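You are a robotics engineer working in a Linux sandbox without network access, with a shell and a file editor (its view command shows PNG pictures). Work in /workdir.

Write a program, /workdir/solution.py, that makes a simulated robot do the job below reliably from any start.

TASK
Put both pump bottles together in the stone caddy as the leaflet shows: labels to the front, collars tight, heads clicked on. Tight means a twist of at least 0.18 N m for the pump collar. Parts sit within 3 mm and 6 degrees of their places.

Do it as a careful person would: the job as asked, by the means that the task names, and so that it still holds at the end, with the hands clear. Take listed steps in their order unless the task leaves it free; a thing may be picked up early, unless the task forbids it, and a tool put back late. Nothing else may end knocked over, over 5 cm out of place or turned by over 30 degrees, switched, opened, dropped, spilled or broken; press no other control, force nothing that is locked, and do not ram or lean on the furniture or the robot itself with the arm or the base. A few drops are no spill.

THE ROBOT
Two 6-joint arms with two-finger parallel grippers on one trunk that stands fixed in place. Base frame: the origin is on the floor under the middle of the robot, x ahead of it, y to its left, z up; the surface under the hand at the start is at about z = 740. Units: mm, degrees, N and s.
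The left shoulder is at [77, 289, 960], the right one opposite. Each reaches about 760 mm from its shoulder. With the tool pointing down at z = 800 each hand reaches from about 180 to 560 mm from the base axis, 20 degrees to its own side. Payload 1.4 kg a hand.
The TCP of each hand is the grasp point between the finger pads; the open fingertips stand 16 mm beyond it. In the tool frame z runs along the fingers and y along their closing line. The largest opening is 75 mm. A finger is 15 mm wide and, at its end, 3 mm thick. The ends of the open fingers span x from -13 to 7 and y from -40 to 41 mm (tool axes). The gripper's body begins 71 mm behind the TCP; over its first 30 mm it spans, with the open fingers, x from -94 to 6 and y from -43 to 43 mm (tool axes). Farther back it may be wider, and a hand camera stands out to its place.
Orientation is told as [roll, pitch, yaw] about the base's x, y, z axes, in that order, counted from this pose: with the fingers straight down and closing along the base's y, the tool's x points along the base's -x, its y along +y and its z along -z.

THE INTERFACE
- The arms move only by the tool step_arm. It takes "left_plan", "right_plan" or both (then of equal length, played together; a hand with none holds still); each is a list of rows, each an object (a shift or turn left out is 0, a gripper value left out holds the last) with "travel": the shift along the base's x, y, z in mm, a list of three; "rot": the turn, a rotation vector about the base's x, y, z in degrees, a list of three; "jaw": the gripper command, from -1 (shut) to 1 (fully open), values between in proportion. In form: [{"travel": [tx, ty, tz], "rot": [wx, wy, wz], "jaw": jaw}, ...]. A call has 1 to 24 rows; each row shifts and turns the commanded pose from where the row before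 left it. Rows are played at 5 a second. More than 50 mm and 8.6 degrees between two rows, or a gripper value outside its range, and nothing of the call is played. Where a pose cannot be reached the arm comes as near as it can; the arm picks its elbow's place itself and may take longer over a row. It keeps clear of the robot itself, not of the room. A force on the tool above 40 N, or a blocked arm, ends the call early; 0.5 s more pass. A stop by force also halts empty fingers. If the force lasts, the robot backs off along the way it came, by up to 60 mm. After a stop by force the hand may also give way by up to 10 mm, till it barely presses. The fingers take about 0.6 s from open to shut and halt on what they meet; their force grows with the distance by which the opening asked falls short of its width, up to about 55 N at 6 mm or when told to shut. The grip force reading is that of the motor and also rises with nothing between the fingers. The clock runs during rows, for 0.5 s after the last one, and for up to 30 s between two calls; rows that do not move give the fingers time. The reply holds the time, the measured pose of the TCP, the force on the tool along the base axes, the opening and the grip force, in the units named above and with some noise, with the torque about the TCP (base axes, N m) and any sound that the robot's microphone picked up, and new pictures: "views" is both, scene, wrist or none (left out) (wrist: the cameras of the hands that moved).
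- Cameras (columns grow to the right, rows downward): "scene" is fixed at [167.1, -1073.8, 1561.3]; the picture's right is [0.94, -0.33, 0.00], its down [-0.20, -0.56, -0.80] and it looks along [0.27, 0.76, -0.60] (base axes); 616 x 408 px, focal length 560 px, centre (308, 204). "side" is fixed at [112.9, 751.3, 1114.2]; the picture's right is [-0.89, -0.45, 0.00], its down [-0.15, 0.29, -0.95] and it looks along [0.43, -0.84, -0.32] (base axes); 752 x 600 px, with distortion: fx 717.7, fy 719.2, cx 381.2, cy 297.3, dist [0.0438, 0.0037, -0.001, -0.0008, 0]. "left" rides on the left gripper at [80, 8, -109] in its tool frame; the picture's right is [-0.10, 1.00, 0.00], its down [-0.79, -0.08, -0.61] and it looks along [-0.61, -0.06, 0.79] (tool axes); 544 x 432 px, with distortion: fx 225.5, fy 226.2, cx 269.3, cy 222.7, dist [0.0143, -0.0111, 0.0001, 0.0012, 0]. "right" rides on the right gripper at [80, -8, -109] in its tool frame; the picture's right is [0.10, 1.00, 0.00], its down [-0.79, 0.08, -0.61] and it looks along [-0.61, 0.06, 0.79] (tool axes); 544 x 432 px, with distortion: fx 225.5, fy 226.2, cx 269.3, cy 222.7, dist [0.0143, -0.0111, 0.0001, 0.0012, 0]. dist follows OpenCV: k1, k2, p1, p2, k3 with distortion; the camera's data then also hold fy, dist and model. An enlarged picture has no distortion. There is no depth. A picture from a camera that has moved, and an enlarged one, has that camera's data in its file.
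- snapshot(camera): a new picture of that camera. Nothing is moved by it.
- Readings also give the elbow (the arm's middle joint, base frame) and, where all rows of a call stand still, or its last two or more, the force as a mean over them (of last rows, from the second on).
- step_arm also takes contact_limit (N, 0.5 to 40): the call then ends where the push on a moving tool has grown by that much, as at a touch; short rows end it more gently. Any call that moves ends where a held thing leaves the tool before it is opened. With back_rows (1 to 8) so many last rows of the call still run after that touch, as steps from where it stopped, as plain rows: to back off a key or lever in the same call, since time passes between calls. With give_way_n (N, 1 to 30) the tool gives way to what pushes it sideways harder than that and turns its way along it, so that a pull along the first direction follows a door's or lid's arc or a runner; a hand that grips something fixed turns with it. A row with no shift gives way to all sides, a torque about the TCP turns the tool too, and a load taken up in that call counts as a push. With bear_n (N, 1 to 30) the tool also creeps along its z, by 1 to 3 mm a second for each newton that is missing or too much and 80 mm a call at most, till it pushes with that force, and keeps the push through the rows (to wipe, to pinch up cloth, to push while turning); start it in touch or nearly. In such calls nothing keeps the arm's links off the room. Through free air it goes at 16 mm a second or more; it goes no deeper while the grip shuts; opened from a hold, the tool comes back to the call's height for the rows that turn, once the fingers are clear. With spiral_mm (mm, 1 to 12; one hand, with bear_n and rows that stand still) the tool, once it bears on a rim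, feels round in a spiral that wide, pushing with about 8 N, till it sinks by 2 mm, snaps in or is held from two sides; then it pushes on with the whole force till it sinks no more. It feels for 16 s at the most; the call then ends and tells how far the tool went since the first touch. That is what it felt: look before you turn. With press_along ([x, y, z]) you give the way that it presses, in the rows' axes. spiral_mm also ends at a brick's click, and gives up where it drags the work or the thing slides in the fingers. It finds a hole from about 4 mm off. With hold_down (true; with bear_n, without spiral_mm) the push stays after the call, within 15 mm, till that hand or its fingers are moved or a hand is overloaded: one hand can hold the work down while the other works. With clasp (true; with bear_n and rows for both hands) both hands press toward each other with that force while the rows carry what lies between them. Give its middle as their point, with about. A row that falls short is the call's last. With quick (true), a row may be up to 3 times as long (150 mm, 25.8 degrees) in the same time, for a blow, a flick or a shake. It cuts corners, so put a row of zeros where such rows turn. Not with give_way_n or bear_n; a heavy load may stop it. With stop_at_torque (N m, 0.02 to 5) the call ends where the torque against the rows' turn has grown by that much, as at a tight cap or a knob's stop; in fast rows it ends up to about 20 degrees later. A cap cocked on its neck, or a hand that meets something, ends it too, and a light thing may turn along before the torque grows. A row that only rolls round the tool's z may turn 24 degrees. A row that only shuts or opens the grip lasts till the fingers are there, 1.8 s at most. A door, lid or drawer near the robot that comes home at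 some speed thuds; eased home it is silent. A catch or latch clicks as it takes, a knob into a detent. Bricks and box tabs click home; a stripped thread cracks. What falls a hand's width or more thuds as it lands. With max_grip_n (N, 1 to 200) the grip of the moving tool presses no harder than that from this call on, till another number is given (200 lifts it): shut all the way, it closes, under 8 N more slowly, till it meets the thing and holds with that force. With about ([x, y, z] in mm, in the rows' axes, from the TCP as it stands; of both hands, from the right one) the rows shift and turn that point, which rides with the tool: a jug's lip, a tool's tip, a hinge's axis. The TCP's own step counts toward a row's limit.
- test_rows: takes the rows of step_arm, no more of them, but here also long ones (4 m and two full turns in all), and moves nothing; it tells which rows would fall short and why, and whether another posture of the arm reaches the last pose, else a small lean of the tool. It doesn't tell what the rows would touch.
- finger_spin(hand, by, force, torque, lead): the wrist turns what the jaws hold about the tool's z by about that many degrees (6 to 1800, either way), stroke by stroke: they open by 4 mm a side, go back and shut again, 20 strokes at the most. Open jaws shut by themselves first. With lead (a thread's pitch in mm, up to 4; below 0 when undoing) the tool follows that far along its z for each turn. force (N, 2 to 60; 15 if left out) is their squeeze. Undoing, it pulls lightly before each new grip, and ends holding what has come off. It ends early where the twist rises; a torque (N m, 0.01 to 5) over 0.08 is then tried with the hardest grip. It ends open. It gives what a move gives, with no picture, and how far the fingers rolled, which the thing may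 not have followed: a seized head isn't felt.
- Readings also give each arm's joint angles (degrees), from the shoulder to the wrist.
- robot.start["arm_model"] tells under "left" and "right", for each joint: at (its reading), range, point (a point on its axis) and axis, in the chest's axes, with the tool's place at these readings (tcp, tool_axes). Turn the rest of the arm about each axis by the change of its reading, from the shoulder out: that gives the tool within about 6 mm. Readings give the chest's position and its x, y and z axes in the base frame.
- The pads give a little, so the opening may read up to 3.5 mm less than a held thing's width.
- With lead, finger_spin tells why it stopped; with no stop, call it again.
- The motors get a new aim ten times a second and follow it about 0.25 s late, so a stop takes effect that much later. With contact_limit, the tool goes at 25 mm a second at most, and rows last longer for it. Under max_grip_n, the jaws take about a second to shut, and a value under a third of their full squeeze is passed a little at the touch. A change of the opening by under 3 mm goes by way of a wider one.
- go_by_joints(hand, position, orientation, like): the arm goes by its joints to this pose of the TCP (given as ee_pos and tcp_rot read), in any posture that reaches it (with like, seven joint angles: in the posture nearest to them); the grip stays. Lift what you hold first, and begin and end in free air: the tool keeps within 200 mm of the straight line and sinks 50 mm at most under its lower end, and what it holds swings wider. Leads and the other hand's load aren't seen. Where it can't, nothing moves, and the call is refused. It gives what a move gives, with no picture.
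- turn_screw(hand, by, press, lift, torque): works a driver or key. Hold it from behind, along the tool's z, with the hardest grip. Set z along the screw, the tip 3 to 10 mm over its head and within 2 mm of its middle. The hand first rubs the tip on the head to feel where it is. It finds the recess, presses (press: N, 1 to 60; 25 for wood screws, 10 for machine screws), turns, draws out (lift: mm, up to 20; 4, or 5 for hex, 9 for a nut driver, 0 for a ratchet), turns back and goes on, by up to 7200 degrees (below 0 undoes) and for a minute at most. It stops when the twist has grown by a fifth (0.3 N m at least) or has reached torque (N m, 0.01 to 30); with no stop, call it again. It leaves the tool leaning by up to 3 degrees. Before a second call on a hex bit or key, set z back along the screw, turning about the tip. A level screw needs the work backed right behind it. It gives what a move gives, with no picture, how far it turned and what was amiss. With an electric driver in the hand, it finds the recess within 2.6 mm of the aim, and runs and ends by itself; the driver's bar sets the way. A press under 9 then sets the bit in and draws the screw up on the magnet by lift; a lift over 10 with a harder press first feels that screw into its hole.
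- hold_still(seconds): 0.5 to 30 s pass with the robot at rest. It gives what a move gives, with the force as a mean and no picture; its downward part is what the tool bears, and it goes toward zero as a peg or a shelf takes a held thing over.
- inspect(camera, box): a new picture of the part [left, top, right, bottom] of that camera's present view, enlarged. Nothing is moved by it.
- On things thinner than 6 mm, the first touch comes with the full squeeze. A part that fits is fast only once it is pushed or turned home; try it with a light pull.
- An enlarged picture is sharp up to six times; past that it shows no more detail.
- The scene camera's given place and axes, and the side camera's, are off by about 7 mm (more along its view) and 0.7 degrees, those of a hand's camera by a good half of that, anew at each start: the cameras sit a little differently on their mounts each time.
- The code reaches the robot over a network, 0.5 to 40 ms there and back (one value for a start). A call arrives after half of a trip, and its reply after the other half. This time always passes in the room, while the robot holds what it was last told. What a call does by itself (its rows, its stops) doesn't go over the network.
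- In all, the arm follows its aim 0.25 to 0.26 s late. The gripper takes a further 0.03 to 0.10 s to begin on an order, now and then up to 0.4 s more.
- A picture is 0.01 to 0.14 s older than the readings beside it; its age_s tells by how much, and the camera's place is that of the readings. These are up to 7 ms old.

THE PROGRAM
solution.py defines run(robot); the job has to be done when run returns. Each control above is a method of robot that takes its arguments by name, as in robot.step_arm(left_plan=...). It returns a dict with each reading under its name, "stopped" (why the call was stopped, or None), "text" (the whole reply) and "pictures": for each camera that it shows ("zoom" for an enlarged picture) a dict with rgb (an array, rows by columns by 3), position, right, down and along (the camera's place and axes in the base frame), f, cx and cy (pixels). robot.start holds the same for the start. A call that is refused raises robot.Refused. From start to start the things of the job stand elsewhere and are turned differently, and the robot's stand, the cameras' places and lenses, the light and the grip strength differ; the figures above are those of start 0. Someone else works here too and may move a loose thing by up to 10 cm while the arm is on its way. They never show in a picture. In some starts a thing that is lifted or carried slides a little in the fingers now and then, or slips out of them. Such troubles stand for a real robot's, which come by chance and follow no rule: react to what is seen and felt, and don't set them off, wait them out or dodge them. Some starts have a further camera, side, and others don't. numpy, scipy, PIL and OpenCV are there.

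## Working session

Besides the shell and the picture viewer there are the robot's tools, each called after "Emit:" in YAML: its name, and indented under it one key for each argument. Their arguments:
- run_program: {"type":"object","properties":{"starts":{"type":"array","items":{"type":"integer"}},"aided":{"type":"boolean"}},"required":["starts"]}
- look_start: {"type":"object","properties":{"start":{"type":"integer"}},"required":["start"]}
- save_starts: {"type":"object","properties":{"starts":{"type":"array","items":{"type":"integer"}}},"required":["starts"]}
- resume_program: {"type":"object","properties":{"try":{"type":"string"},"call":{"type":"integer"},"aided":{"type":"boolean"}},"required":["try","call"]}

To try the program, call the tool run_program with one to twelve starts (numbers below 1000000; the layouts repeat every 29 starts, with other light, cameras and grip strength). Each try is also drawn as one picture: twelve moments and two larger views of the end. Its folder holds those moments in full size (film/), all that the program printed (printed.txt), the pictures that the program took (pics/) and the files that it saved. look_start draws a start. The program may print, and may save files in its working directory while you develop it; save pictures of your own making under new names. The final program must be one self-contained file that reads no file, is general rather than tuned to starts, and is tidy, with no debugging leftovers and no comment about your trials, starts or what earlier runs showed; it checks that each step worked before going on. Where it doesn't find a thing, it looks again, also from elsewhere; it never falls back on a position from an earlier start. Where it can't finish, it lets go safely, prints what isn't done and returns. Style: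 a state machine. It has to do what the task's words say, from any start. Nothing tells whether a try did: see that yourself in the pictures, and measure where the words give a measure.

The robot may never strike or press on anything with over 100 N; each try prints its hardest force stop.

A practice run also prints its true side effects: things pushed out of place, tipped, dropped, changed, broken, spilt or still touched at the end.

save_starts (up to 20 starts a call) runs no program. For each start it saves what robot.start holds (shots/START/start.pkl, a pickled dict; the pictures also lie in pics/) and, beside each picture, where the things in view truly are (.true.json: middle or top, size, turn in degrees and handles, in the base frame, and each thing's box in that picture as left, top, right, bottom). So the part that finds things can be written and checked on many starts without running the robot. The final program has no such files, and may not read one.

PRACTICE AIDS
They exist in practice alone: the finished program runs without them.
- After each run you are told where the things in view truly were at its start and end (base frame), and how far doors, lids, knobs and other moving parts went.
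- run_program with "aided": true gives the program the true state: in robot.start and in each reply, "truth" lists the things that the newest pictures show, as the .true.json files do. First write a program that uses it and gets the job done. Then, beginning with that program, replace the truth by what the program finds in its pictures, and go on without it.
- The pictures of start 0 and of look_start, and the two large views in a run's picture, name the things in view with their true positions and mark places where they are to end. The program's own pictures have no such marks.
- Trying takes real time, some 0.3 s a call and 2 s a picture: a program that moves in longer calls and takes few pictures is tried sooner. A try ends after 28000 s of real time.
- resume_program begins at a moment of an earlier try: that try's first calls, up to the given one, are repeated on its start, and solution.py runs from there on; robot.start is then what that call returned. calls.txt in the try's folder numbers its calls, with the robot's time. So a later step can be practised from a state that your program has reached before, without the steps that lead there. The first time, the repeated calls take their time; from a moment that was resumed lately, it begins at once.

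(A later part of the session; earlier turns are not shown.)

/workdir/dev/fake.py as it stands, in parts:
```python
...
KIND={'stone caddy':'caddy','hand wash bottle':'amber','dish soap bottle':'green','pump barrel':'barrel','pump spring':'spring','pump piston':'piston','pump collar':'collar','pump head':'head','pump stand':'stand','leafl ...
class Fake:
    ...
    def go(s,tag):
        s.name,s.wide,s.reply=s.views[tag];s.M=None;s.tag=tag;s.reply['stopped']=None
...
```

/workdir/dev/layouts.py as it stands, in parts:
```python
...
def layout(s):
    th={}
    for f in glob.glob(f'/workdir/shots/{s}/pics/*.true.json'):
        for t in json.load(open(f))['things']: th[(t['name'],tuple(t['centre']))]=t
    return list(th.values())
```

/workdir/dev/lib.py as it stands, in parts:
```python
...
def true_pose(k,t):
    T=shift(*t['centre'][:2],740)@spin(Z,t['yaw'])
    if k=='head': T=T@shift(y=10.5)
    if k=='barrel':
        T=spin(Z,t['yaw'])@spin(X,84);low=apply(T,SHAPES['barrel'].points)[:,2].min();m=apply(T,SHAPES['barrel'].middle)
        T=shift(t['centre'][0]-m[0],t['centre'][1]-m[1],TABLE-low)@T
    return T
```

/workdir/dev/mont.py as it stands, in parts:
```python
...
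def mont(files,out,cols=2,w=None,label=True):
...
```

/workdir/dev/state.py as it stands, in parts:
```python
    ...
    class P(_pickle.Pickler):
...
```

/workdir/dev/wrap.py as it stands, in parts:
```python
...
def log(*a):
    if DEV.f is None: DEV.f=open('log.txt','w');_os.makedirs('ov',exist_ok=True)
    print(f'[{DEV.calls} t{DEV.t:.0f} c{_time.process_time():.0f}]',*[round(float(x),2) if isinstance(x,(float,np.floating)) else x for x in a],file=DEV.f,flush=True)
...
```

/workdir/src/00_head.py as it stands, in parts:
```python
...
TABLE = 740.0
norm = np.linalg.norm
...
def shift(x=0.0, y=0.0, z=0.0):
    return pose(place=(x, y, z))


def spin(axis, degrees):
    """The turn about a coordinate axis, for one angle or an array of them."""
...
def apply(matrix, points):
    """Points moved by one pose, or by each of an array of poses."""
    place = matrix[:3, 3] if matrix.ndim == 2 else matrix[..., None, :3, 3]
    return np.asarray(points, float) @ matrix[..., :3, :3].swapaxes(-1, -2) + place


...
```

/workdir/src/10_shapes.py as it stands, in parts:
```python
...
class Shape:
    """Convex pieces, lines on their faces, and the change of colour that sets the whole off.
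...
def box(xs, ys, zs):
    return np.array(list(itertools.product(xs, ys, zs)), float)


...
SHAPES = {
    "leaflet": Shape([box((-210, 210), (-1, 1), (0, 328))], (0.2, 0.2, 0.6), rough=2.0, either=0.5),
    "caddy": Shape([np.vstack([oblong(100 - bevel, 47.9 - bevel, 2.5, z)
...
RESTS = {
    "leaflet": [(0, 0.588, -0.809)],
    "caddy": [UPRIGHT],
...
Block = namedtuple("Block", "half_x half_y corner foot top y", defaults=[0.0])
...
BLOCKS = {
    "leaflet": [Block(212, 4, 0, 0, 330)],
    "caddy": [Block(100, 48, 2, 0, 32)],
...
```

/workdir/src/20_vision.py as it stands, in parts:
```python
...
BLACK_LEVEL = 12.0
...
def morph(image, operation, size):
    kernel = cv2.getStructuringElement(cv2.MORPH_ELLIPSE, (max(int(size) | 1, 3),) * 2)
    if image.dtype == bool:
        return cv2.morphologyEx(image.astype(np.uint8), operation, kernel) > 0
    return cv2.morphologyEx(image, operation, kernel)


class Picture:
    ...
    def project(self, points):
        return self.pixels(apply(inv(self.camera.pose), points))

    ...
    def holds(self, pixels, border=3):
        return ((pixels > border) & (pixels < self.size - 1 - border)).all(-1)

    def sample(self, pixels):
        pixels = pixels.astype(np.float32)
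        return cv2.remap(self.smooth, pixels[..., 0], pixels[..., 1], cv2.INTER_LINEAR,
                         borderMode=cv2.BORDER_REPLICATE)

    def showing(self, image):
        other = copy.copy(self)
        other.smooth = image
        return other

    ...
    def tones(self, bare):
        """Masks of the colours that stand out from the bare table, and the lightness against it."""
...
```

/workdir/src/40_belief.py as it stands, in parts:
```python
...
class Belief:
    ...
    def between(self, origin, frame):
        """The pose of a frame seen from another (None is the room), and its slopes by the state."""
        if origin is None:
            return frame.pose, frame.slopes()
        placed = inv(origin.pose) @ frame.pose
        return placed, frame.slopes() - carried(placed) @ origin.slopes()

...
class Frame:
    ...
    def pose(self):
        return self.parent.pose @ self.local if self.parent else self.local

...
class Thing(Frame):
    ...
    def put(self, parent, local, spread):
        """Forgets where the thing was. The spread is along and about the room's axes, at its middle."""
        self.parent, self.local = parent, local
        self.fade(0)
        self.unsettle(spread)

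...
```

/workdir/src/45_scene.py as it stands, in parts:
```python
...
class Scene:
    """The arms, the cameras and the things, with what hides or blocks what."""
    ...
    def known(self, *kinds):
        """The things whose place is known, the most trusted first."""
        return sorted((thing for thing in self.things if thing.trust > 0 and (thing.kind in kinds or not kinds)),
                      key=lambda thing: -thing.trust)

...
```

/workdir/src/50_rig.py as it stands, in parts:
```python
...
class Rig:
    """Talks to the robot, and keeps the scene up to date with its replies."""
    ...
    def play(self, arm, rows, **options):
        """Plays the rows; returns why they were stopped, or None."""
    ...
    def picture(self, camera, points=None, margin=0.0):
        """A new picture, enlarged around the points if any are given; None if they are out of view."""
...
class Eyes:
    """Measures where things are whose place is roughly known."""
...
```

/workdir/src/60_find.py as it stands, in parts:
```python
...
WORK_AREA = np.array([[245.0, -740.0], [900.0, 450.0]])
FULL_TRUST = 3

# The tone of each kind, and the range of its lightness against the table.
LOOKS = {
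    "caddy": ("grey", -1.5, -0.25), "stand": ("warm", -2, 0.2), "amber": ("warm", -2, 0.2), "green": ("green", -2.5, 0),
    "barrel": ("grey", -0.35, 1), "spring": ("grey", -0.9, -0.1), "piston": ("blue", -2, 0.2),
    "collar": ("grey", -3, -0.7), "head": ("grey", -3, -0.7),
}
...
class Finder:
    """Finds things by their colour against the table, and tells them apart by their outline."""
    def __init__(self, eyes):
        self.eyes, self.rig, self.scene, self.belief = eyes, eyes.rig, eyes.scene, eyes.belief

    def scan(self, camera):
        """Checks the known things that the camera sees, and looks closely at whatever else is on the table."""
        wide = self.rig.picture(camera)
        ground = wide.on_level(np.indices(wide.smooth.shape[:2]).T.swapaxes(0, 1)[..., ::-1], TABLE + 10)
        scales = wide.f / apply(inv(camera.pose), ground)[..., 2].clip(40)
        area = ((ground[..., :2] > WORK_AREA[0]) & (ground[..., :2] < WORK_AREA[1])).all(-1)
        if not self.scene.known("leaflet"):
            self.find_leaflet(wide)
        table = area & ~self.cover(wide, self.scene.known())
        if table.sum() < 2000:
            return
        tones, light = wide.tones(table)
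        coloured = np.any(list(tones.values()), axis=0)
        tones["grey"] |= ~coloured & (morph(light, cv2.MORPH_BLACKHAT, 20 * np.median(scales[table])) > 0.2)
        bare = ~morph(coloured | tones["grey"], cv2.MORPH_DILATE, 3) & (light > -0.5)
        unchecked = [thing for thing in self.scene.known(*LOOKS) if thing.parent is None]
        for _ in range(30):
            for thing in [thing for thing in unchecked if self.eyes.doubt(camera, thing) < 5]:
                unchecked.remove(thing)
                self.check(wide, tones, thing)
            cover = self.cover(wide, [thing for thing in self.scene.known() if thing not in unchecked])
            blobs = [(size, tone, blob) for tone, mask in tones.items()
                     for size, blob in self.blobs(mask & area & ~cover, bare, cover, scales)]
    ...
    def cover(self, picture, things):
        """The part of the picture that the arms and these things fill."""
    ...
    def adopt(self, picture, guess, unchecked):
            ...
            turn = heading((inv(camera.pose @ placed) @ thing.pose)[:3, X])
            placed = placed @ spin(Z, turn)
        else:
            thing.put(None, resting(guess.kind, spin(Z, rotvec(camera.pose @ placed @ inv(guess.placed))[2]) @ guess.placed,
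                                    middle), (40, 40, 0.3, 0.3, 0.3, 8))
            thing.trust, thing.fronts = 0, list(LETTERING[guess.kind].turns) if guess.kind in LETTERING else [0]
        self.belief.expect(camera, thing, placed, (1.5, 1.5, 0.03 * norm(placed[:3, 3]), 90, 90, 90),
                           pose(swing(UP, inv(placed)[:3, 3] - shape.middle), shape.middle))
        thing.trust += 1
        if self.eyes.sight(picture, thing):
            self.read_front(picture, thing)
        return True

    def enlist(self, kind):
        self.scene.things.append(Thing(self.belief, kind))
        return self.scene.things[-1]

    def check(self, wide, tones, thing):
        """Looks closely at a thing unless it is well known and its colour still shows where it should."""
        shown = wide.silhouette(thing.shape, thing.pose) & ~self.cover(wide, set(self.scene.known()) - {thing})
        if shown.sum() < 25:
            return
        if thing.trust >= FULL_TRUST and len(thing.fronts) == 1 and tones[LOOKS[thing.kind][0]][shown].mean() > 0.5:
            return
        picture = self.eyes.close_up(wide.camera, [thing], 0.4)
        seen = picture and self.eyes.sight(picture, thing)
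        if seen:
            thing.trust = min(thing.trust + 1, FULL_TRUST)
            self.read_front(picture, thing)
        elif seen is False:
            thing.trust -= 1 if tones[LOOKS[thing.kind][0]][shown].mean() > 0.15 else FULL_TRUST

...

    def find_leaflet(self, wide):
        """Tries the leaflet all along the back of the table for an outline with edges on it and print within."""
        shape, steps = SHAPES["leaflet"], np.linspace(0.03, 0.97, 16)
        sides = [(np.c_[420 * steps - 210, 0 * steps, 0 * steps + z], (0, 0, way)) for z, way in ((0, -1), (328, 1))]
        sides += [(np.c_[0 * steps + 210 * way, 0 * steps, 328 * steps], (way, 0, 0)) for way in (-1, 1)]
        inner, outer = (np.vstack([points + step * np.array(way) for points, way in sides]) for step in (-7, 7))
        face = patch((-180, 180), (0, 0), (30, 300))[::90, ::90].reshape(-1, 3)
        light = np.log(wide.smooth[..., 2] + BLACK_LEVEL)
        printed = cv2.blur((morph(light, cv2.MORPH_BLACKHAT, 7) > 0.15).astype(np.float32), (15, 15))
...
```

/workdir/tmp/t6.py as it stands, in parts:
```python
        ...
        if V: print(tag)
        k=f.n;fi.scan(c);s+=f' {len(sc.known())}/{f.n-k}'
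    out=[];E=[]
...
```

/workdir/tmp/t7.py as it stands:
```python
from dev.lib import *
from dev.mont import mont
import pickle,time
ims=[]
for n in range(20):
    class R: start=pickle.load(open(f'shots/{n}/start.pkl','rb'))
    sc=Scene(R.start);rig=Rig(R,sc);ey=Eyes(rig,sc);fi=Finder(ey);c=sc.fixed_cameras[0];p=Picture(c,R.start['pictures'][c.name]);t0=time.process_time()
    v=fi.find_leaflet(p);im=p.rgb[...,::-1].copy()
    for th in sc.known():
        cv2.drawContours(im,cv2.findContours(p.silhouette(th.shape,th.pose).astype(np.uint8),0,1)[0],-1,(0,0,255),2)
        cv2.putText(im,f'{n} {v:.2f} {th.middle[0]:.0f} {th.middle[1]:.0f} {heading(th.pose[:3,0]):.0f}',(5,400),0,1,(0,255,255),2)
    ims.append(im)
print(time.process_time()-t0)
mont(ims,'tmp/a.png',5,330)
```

View /workdir/tmp/a.png

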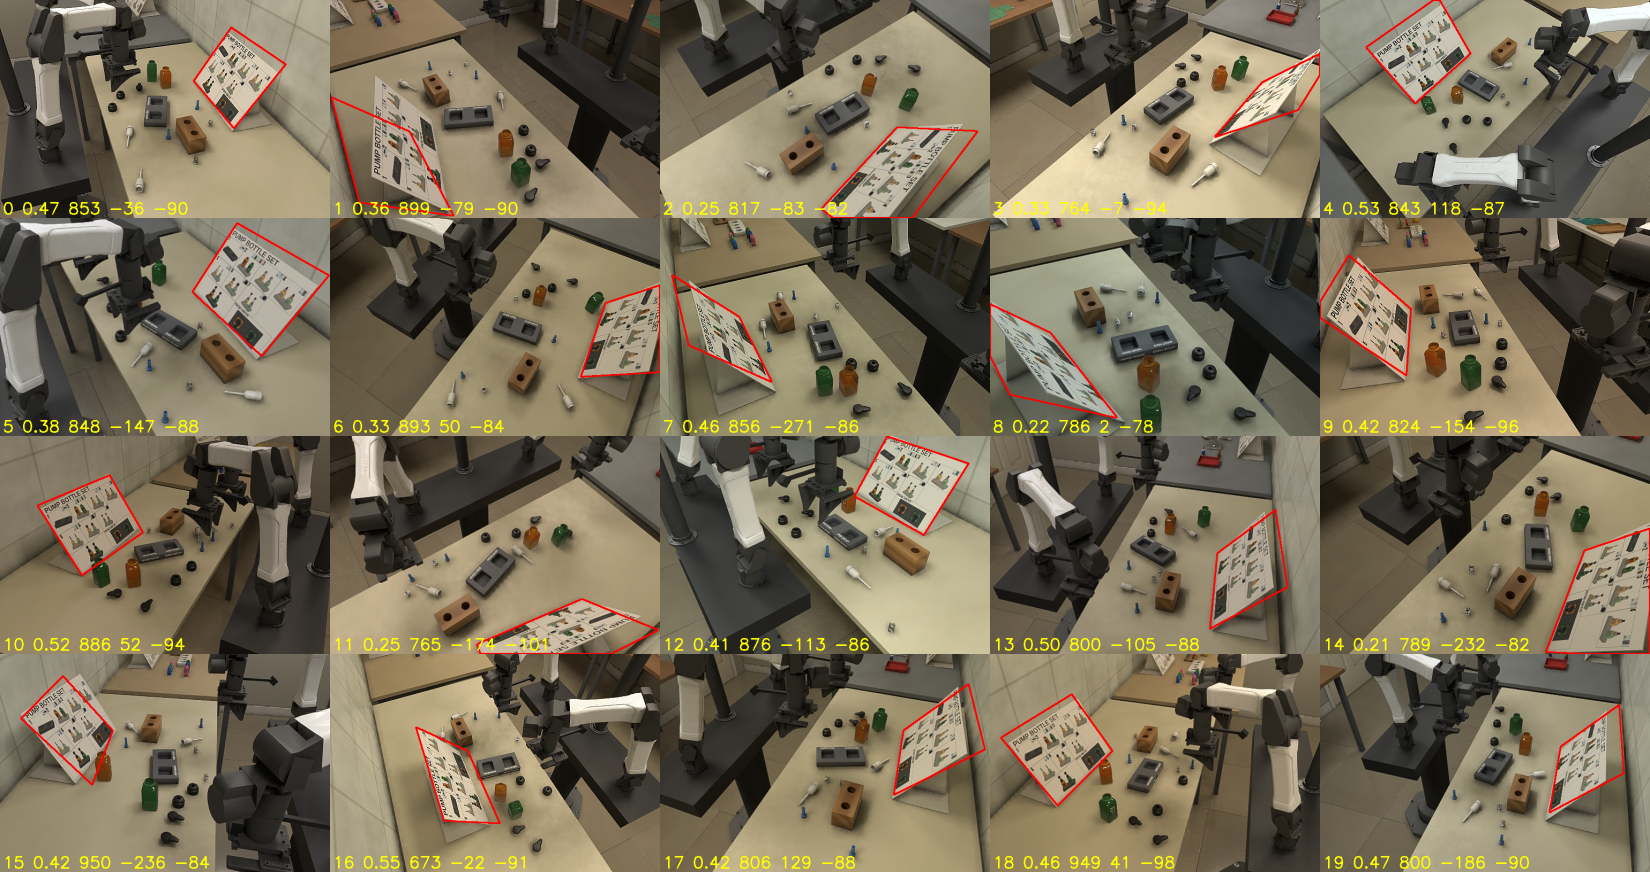

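```bash
cd /workdir; export OMP_NUM_THREADS=1 OPENBLAS_NUM_THREADS=1; cat > tmp/t8.py <<'E'
from dev.lib import *
from dev.mont import mont
from dev.fake import *
from dev.layouts import layout
from scipy.optimize import differential_evolution
print([t for n in range(20) for t in layout(n) if t['name']=='leaflet'])
ims=[]
for n in (31,36,45,47):
    f=Fake(n);sc=Scene(f.start);rig=Rig(f,sc);ey=Eyes(rig,sc);fi=Finder(ey);P=[]
    for t in f.truth:
        k=KIND[t['name']]
        if any(norm(x.middle-t['centre'])<15 for x in sc.known(k)): continue
        th=fi.enlist(k);th.put(None,true_pose(k,t),(1,1,.2,.2,.2,1));th.trust=2
    for tag in f.views:
        f.go(tag);rig.play(sc.arms[0],[{}]);c=[c for c in sc.fixed_cameras+[a.camera for a in sc.arms] if c.name==f.name][0];fi.scan(c)
        p=rig.picture(c);light=np.log(p.smooth[...,2]+12);L=p.showing(cv2.merge([light,light,1-fi.cover(p,sc.known(*LOOKS)).astype(np.float32)]));L.camera=type('C',(),dict(pose=c.pose.copy()));P.append(L)
    u=np.linspace(.03,.97,24)
    def pts(q,st):
        x,y,yaw,w,h,lean,z=q;T=shift(x,y,740+z)@spin(Z,yaw)@spin(X,-lean)
        return apply(T,np.vstack([np.c_[w*(u-.5),0*u,0*u-st],np.c_[0*u+w/2+st,0*u,h*u],np.c_[w*(.5-u),0*u,0*u+h+st],np.c_[0*u-w/2-st,0*u,h*(1-u)]]))
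    def cost(q):
        A=np.array([pts(q,s) for s in (-3,3,-7,7)]);v=0
        for L in P:
            px=L.project(A);S=L.sample(px)*L.holds(px)[...,None];v+=(np.clip((S[::2]-S[1::2])[...,0]/.25,-.2,1)*S[::2,:,2]*S[1::2,:,2]).mean()
        return -v
    o=sc.known('leaflet')[0].pose[:3,3]
    r=differential_evolution(cost,[(o[0]-50,o[0]+50),(o[1]-90,o[1]+90),(-100,-80),(380,470),(260,360),(15,45),(-3,25)],seed=0,maxiter=120,popsize=12,tol=1e-3,polish=False);print(n,r.x,r.fun)
    for L in P:
        im=L.rgb[...,::-1].copy();cv2.polylines(im,[L.project(pts(r.x,0)).astype(np.int32)],1,(0,0,255),2);ims.append(cv2.resize(im,(270,200),interpolation=cv2.INTER_AREA))
mont(ims,'tmp/a.png',6)
E
python tmp/t8.py
```

```text
[{'name': 'leaflet', 'centre': [720.0, -18.0, 873.0], 'size': [420.0, 193.0, 265.0], 'yaw': -91.0, 'tilt': 0, 'foot_top_z': [740.0, 1005.0], 'box': [98, 272, 326, 458]}]
31 [ 729.67 -114.72  -81.65  424.77  302.14   30.42    6.86] -3.105177164077759
36 [ 768.25 -222.12  -87.55  420.84  300.73   29.85    6.78] -3.1545701026916504
45 [624.19 -15.47 -91.09 420.06 301.19  30.21   8.23] -2.9128196239471436
47 [855.85  62.19 -97.12 423.03 303.99  29.55   4.78] -2.6864917278289795
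```

View /workdir/tmp/a.png

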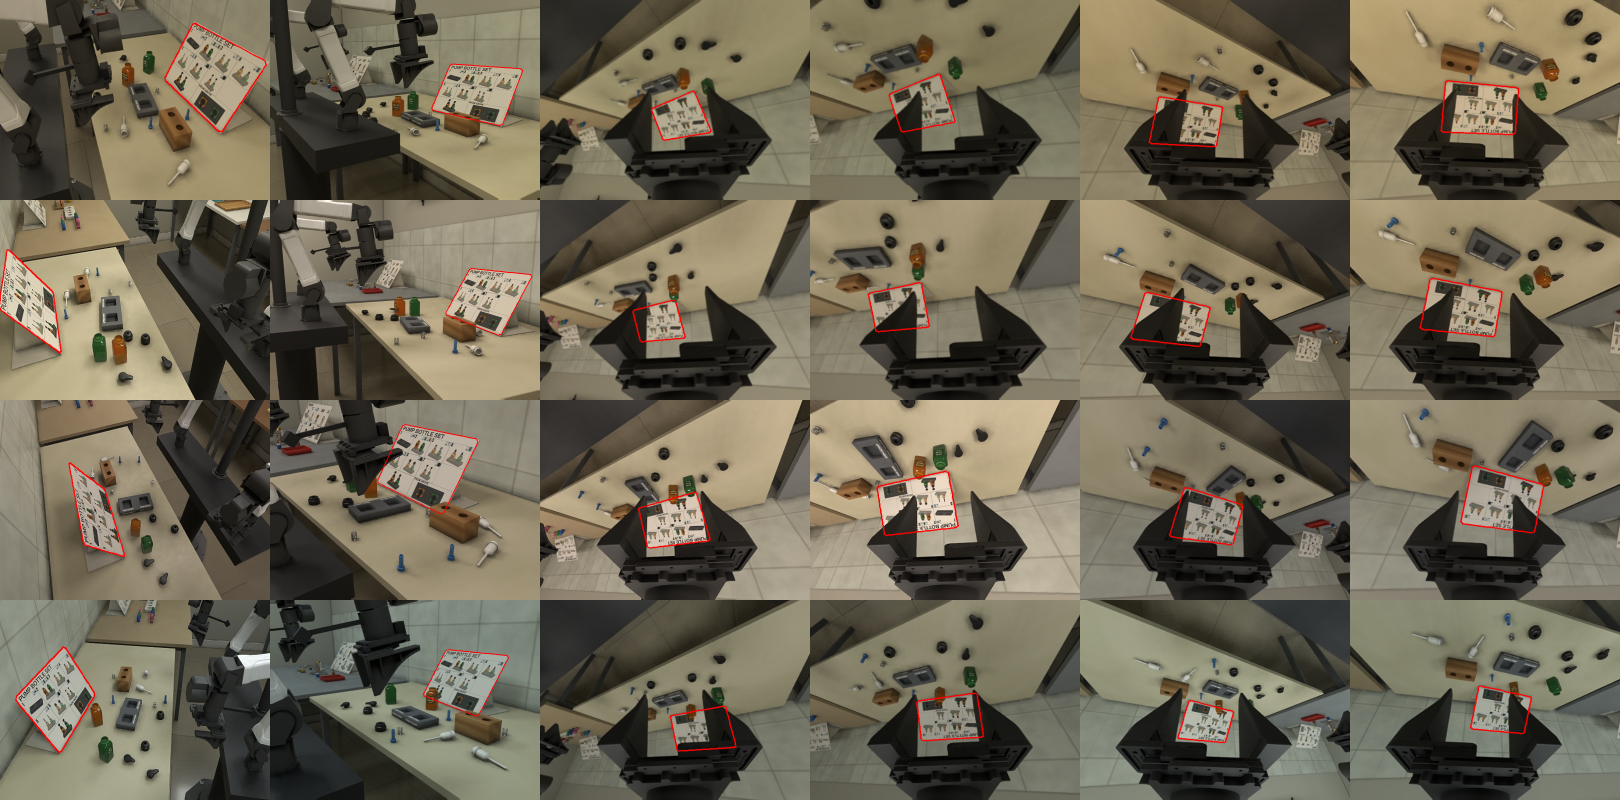

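```bash
cd /workdir; export OMP_NUM_THREADS=1 OPENBLAS_NUM_THREADS=1; python - <<'E'
from dev.sub import *
sub('src/10_shapes.py','Shape([box((-210, 210), (-1, 1), (0, 328))], (0.2, 0.2, 0.6), rough=2.0, either=0.5)','Shape([box((-210, 210), (-1, 1), (0, 307))], (0.4, 0.4, 0.4), rough=2.0)',
'(0, 0.588, -0.809)','(0, 0.5, -0.866)','Block(212, 4, 0, 0, 330)','Block(214, 4, 0, 0, 310)')
between('src/60_find.py','    def find_leaflet(self, wide):',None,'''    def place_leaflet(self, wide):
        """Votes for the places where the leaflet's outline would have edges on it and print within."""
        steps = np.linspace(0.03, 0.97, 16)
        sides = [(np.c_[420 * steps - 210, 0 * steps, 0 * steps + z], (0, 0, way)) for z, way in ((9, -1), (307, 1))]
        sides += [(np.c_[0 * steps + 210 * way, 0 * steps, 307 * steps], (way, 0, 0)) for way in (-1, 1)]
        inner, outer = (np.vstack([points + step * np.array(way) for points, way in sides]) for step in (-7, 7))
        face = box(range(-180, 181, 45), [0], range(40, 281, 40))
        light = np.log(wide.smooth[..., 2] + BLACK_LEVEL)
        printed = cv2.blur((morph(light, cv2.MORPH_BLACKHAT, 7) > 0.15).astype(np.float32), (15, 15))
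        shown = 1 - self.cover(wide, self.scene.known(*LOOKS)).astype(np.float32)
        layers = wide.showing(cv2.merge([morph(light, cv2.MORPH_CLOSE, 3), np.minimum(10 * printed, 1), shown]))
        for attitude, votes in zip(LEAFLET_ATTITUDES, self.leaflet_votes):
            pixels = [wide.project(LEAFLET_PLACES[:, None] + apply(attitude, points)) for points in (inner, outer, face)]
            within, without, sheet = (layers.sample(each) * wide.holds(each)[..., None] for each in pixels)
            step = (within - without)[..., 0]
            edges = np.clip(np.maximum(step, -0.3 * step) / 0.15, 0, 1) * within[..., 2] * without[..., 2]
            votes += (edges.mean(1) * (sheet[..., 1] * sheet[..., 2]).mean(1)) ** 2
        turn, place = np.unravel_index(self.leaflet_votes.argmax(), self.leaflet_votes.shape)
        self.leaflet.local, self.leaflet.trust = shift(*LEAFLET_PLACES[place]) @ LEAFLET_ATTITUDES[turn], FULL_TRUST


''')
sub('src/60_find.py','''eyes.scene, eyes.belief

''','''eyes.scene, eyes.belief
        self.leaflet = self.enlist("leaflet")
        self.leaflet_votes = np.zeros((len(LEAFLET_ATTITUDES), len(LEAFLET_PLACES)))

''','''FULL_TRUST = 3
''','''LEAFLET_PLACES = box(range(560, 900, 6), range(-420, 320, 6), [TABLE])
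LEAFLET_ATTITUDES = spin(Z, np.arange(-104, -75, 2.0)) @ spin(X, -30)
FULL_TRUST = 3
''','def scan(self, camera):','def scan(self, wide):','        wide = self.rig.picture(camera)\n','        camera = wide.camera\n',
'''        if not self.scene.known("leaflet"):
            self.find_leaflet(wide)
''','','that the camera sees','in a wide picture',
'''        bare = ~morph(coloured''','''        for tone in ("warm", "green", "blue"):
            rim = morph(tones[tone], cv2.MORPH_DILATE, 7) & tones["grey"]
            tones[tone], tones["grey"] = tones[tone] | rim, tones["grey"] & ~rim
        bare = ~morph(coloured''',
'        thing.trust += 1\n','        thing.trust = min(thing.trust + 1, FULL_TRUST)\n')
sub('src/10_shapes.py','''    "leaflet": [(0, 0.5, -0.866)],
''','')
sub('tmp/t7.py','v=fi.find_leaflet(p);','fi.place_leaflet(p);v=fi.leaflet_votes.max()**.5;')
sub('tmp/t6.py','k=f.n;fi.scan(c);','''k=f.n;w=rig.picture(c)
        if not c.parent: fi.place_leaflet(w)
        fi.scan(w)
        if c.parent: fi.place_leaflet(w)
        ''')
E
(python tmp/t6.py -n > tmp/n.txt 2>&1 &) ; sleep 5; python tmp/t6.py; cat tmp/n.txt
```

```text
30  14/18 14/16 15/15 15/5 15/5 15/3 17s maxerr 2.9 {} leaflet[832. -73.]y-104t3 stand[ 623. -416.]y90t3
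31  12/12 11/12 15/17 15/9 15/8 15/4 18s maxerr 7.7 {} leaflet[ 804. -109.]y-82t3 !stand[ 577. -272.] d8 y0 t3 [0] !green[655. 188.] d11 y-1 t3 [0] !amber[506. 111.] d8 y-1 t3 [0] !head[547. 346.] d11 y-1 t3 [0] !piston[ 677. -209.] d10 y0 t3 [0] !spring[624.  -3.] d9 y-0 t3 [0] !collar[357. 181.] d8 y0 t3 [0] !head[419. 269.] d9 y-1 t3 [0]
33  14/17 14/14 14/14 14/6 15/5 15/4 18s maxerr 5.7 {} leaflet[847. 144.]y-90t3 !barrel[ 347. -279.] d1 y-1 t1 [0]
35  15/20 15/18 15/15 15/7 15/7 15/4 19s maxerr 8.0 {} leaflet[889.  29.]y-86t3 !caddy[ 482. -133.] d8 y-0 t3 [0] !amber[493.  56.] d9 y-0 t3 [0] !green[725. 153.] d8 y0 t3 [0] !head[376. 245.] d10 y-0 t3 [0] !collar[422.  63.] d9 y0 t3 [0] !head[581. 250.] d9 y0 t3 [0] !collar[513. 162.] d9 y0 t3 [0] !piston[ 405. -444.] d9 y0 t3 [0] !spring[ 511. -449.] d8 y0 t3 [0] !spring[395.   9.] d9 y-0 t3 [0]
36  15/22 15/15 15/15 15/7 15/5 15/2 17s maxerr 6.4 {} leaflet[ 847. -225.]y-88t3
37  14/20 14/17 14/13 15/8 15/3 15/4 17s maxerr 7.9 {} leaflet[748.  19.]y-76t3 !stand[ 569. -273.] d8 y0 t3 [0] !barrel[ 331. -342.] d8 y-1 t3 [0] !piston[ 573. -166.] d8 y-0 t3 [0]
40  14/16 15/14 15/18 15/6 15/2 15/2 15s maxerr 2.1 {} leaflet[ 755. -178.]y-102t3
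41  11/13 14/19 15/14 15/11 15/5 15/3 17s maxerr 7.7 {} leaflet[883. -69.]y-88t3 !amber[630. -29.] d8 y1 t3 [0] !green[651. 124.] d10 y1 t3 [0] !barrel[ 647. -243.] d8 y0 t3 [0] !collar[337. -57.] d8 y-0 t3 [0] !head[452.  37.] d9 y1 t3 [0] !head[427. 207.] d9 y0 t3 [0] !piston[ 654. -301.] d8 y0 t3 [0]
42  12/14 14/19 15/18 15/6 15/6 15/4 18s maxerr 7.6 {} leaflet[ 769. -111.]y-88t3 !collar[320. 275.] d8 y0 t3 [0] !head[377. 382.] d9 y0 t3 [0] !head[425. 301.] d8 y0 t3 [0]
44  15/19 15/17 15/13 15/4 15/2 15/2 15s maxerr 7.6 {} leaflet[ 943. -227.]y-94t3 stand[ 676. -422.]y90t3 !barrel[ 774. -452.] d9 y-0 t3 [0] !piston[ 453. -542.] d8 y-0 t3 [0]
45  15/19 15/15 15/14 15/6 15/3 15/4 17s maxerr 3.0 {} leaflet[703. -15.]y-92t3
47  15/16 15/16 15/16 15/5 15/3 15/4 17s maxerr 5.4 {} leaflet[912.  67.]y-98t3 stand[ 670. -269.]y90t3
161
30  14/18 15/15 15/14 15/8 15/3 15s maxerr 5.5 {} leaflet[832. -73.]y-104t3 stand[ 624. -419.]y90t3
31  12/12 14/18 15/16 15/9 15/4 15s maxerr 7.7 {} leaflet[ 804. -115.]y-82t3 !stand[ 575. -275.] d11 y0 t3 [0] !caddy[528. -47.] d10 y-1 t3 [0] !green[656. 185.] d14 y-2 t3 [0] !amber[507. 109.] d11 y-1 t3 [0] !barrel[ 509. -434.] d10 y-2 t3 [0] !head[550. 344.] d14 y-1 t3 [0] !piston[ 502. -206.] d9 y0 t3 [0] !piston[ 676. -213.] d13 y0 t3 [0] !collar[359. 180.] d10 y0 t3 [0] !head[421. 267.] d11 y-1 t3 [0] !spring[631.  -2.] d16 y-0 t2 [0]
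33  14/17 14/14 14/17 15/7 15/4 16s maxerr 3.7 {} leaflet[840. 152.]y-84t3 !barrel[ 346. -283.] d4 y-1 t1 [0]
35  15/20 15/15 15/15 15/5 15/3 15s maxerr 7.5 {} leaflet[876.  32.]y-84t3 !caddy[ 482. -136.] d9 y-0 t3 [0] !stand[ 614. -318.] d8 y0 t3 [0] !amber[493.  54.] d9 y-1 t3 [0] !barrel[ 409. -522.] d10 y-1 t3 [0] !head[375. 244.] d10 y-0 t3 [0] !collar[422.  62.] d9 y0 t3 [0] !head[581. 249.] d9 y0 t3 [0] !collar[513. 160.] d9 y0 t3 [0] !piston[ 404. -447.] d10 y0 t3 [0] !spring[ 510. -451.] d10 y0 t3 [0] !spring[395.   7.] d10 y-0 t3 [0]
36  15/22 15/16 14/14 15/8 15/5 17s maxerr 7.3 {} leaflet[ 847. -225.]y-88t3 !stand[ 622. -373.] d8 y0 t3 [0] !piston[ 511. -529.] d9 y0 t3 [0] !piston[ 725. -227.] d9 y-0 t3 [0] !barrel[ 575. -535.] d9 y-1 t3 [0] !barrel[ 712. -353.] d9 y-0 t2 [0]
37  14/20 14/14 15/14 15/9 15/4 14s maxerr 7.9 {} leaflet[748.  13.]y-76t3 !stand[ 566. -271.] d9 y0 t3 [0] !barrel[ 327. -341.] d10 y-1 t3 [0] !barrel[ 436. -380.] d9 y-1 t3 [0] !piston[ 310. -232.] d9 y0 t3 [0] !spring[ 445. -187.] d8 y-0 t3 [0] !spring[ 501. -171.] d8 y-0 t3 [0]
40  14/16 15/18 15/12 15/7 15/1 13s maxerr 7.2 {} leaflet[ 755. -178.]y-102t3
41  11/13 14/14 15/15 15/10 15/3 14s maxerr 7.1 {} leaflet[889. -63.]y-88t3 !stand[ 575. -407.] d9 y-0 t3 [0] !caddy[ 489. -155.] d8 y1 t3 [0] !amber[627. -26.] d11 y2 t3 [0] !green[648. 127.] d13 y1 t3 [0] !barrel[ 645. -241.] d11 y0 t3 [0] !piston[ 363. -229.] d8 y-0 t3 [0] !collar[333.  55.] d10 y0 t3 [0] !spring[ 485. -295.] d8 y0 t3 [0] !collar[334. -56.] d10 y0 t3 [0] !head[423. 209.] d12 y0 t3 [0] !head[449.  39.] d11 y1 t3 [0] !piston[ 652. -298.] d10 y-0 t3 [0]
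42  12/14 15/20 15/15 15/9 15/4 15s maxerr 7.3 {} leaflet[ 769. -117.]y-88t3
44  15/19 15/13 15/15 15/4 15/3 13s maxerr 7.9 {} leaflet[ 943. -227.]y-94t3 !caddy[ 581. -163.] d9 y-0 t3 [0] stand[ 678. -423.]y90t3 !amber[797. -72.] d10 y1 t3 [0] !green[597.  57.] d9 y-0 t3 [0] !barrel[ 486. -386.] d8 y-1 t3 [0] !piston[ 455. -542.] d9 y-0 t3 [0] !piston[ 771. -300.] d10 y0 t3 [0] !barrel[ 776. -454.] d11 y-0 t2 [0]
45  15/19 15/14 15/14 15/5 15/5 15s maxerr 4.9 {} leaflet[703. -15.]y-92t3
47  15/16 15/16 15/17 15/4 15/4 15s maxerr 5.6 {} leaflet[912.  67.]y-98t3 stand[ 669. -269.]y90t3 !spring[ 754. -322.] d4 y-0 t1 [0]
132
```

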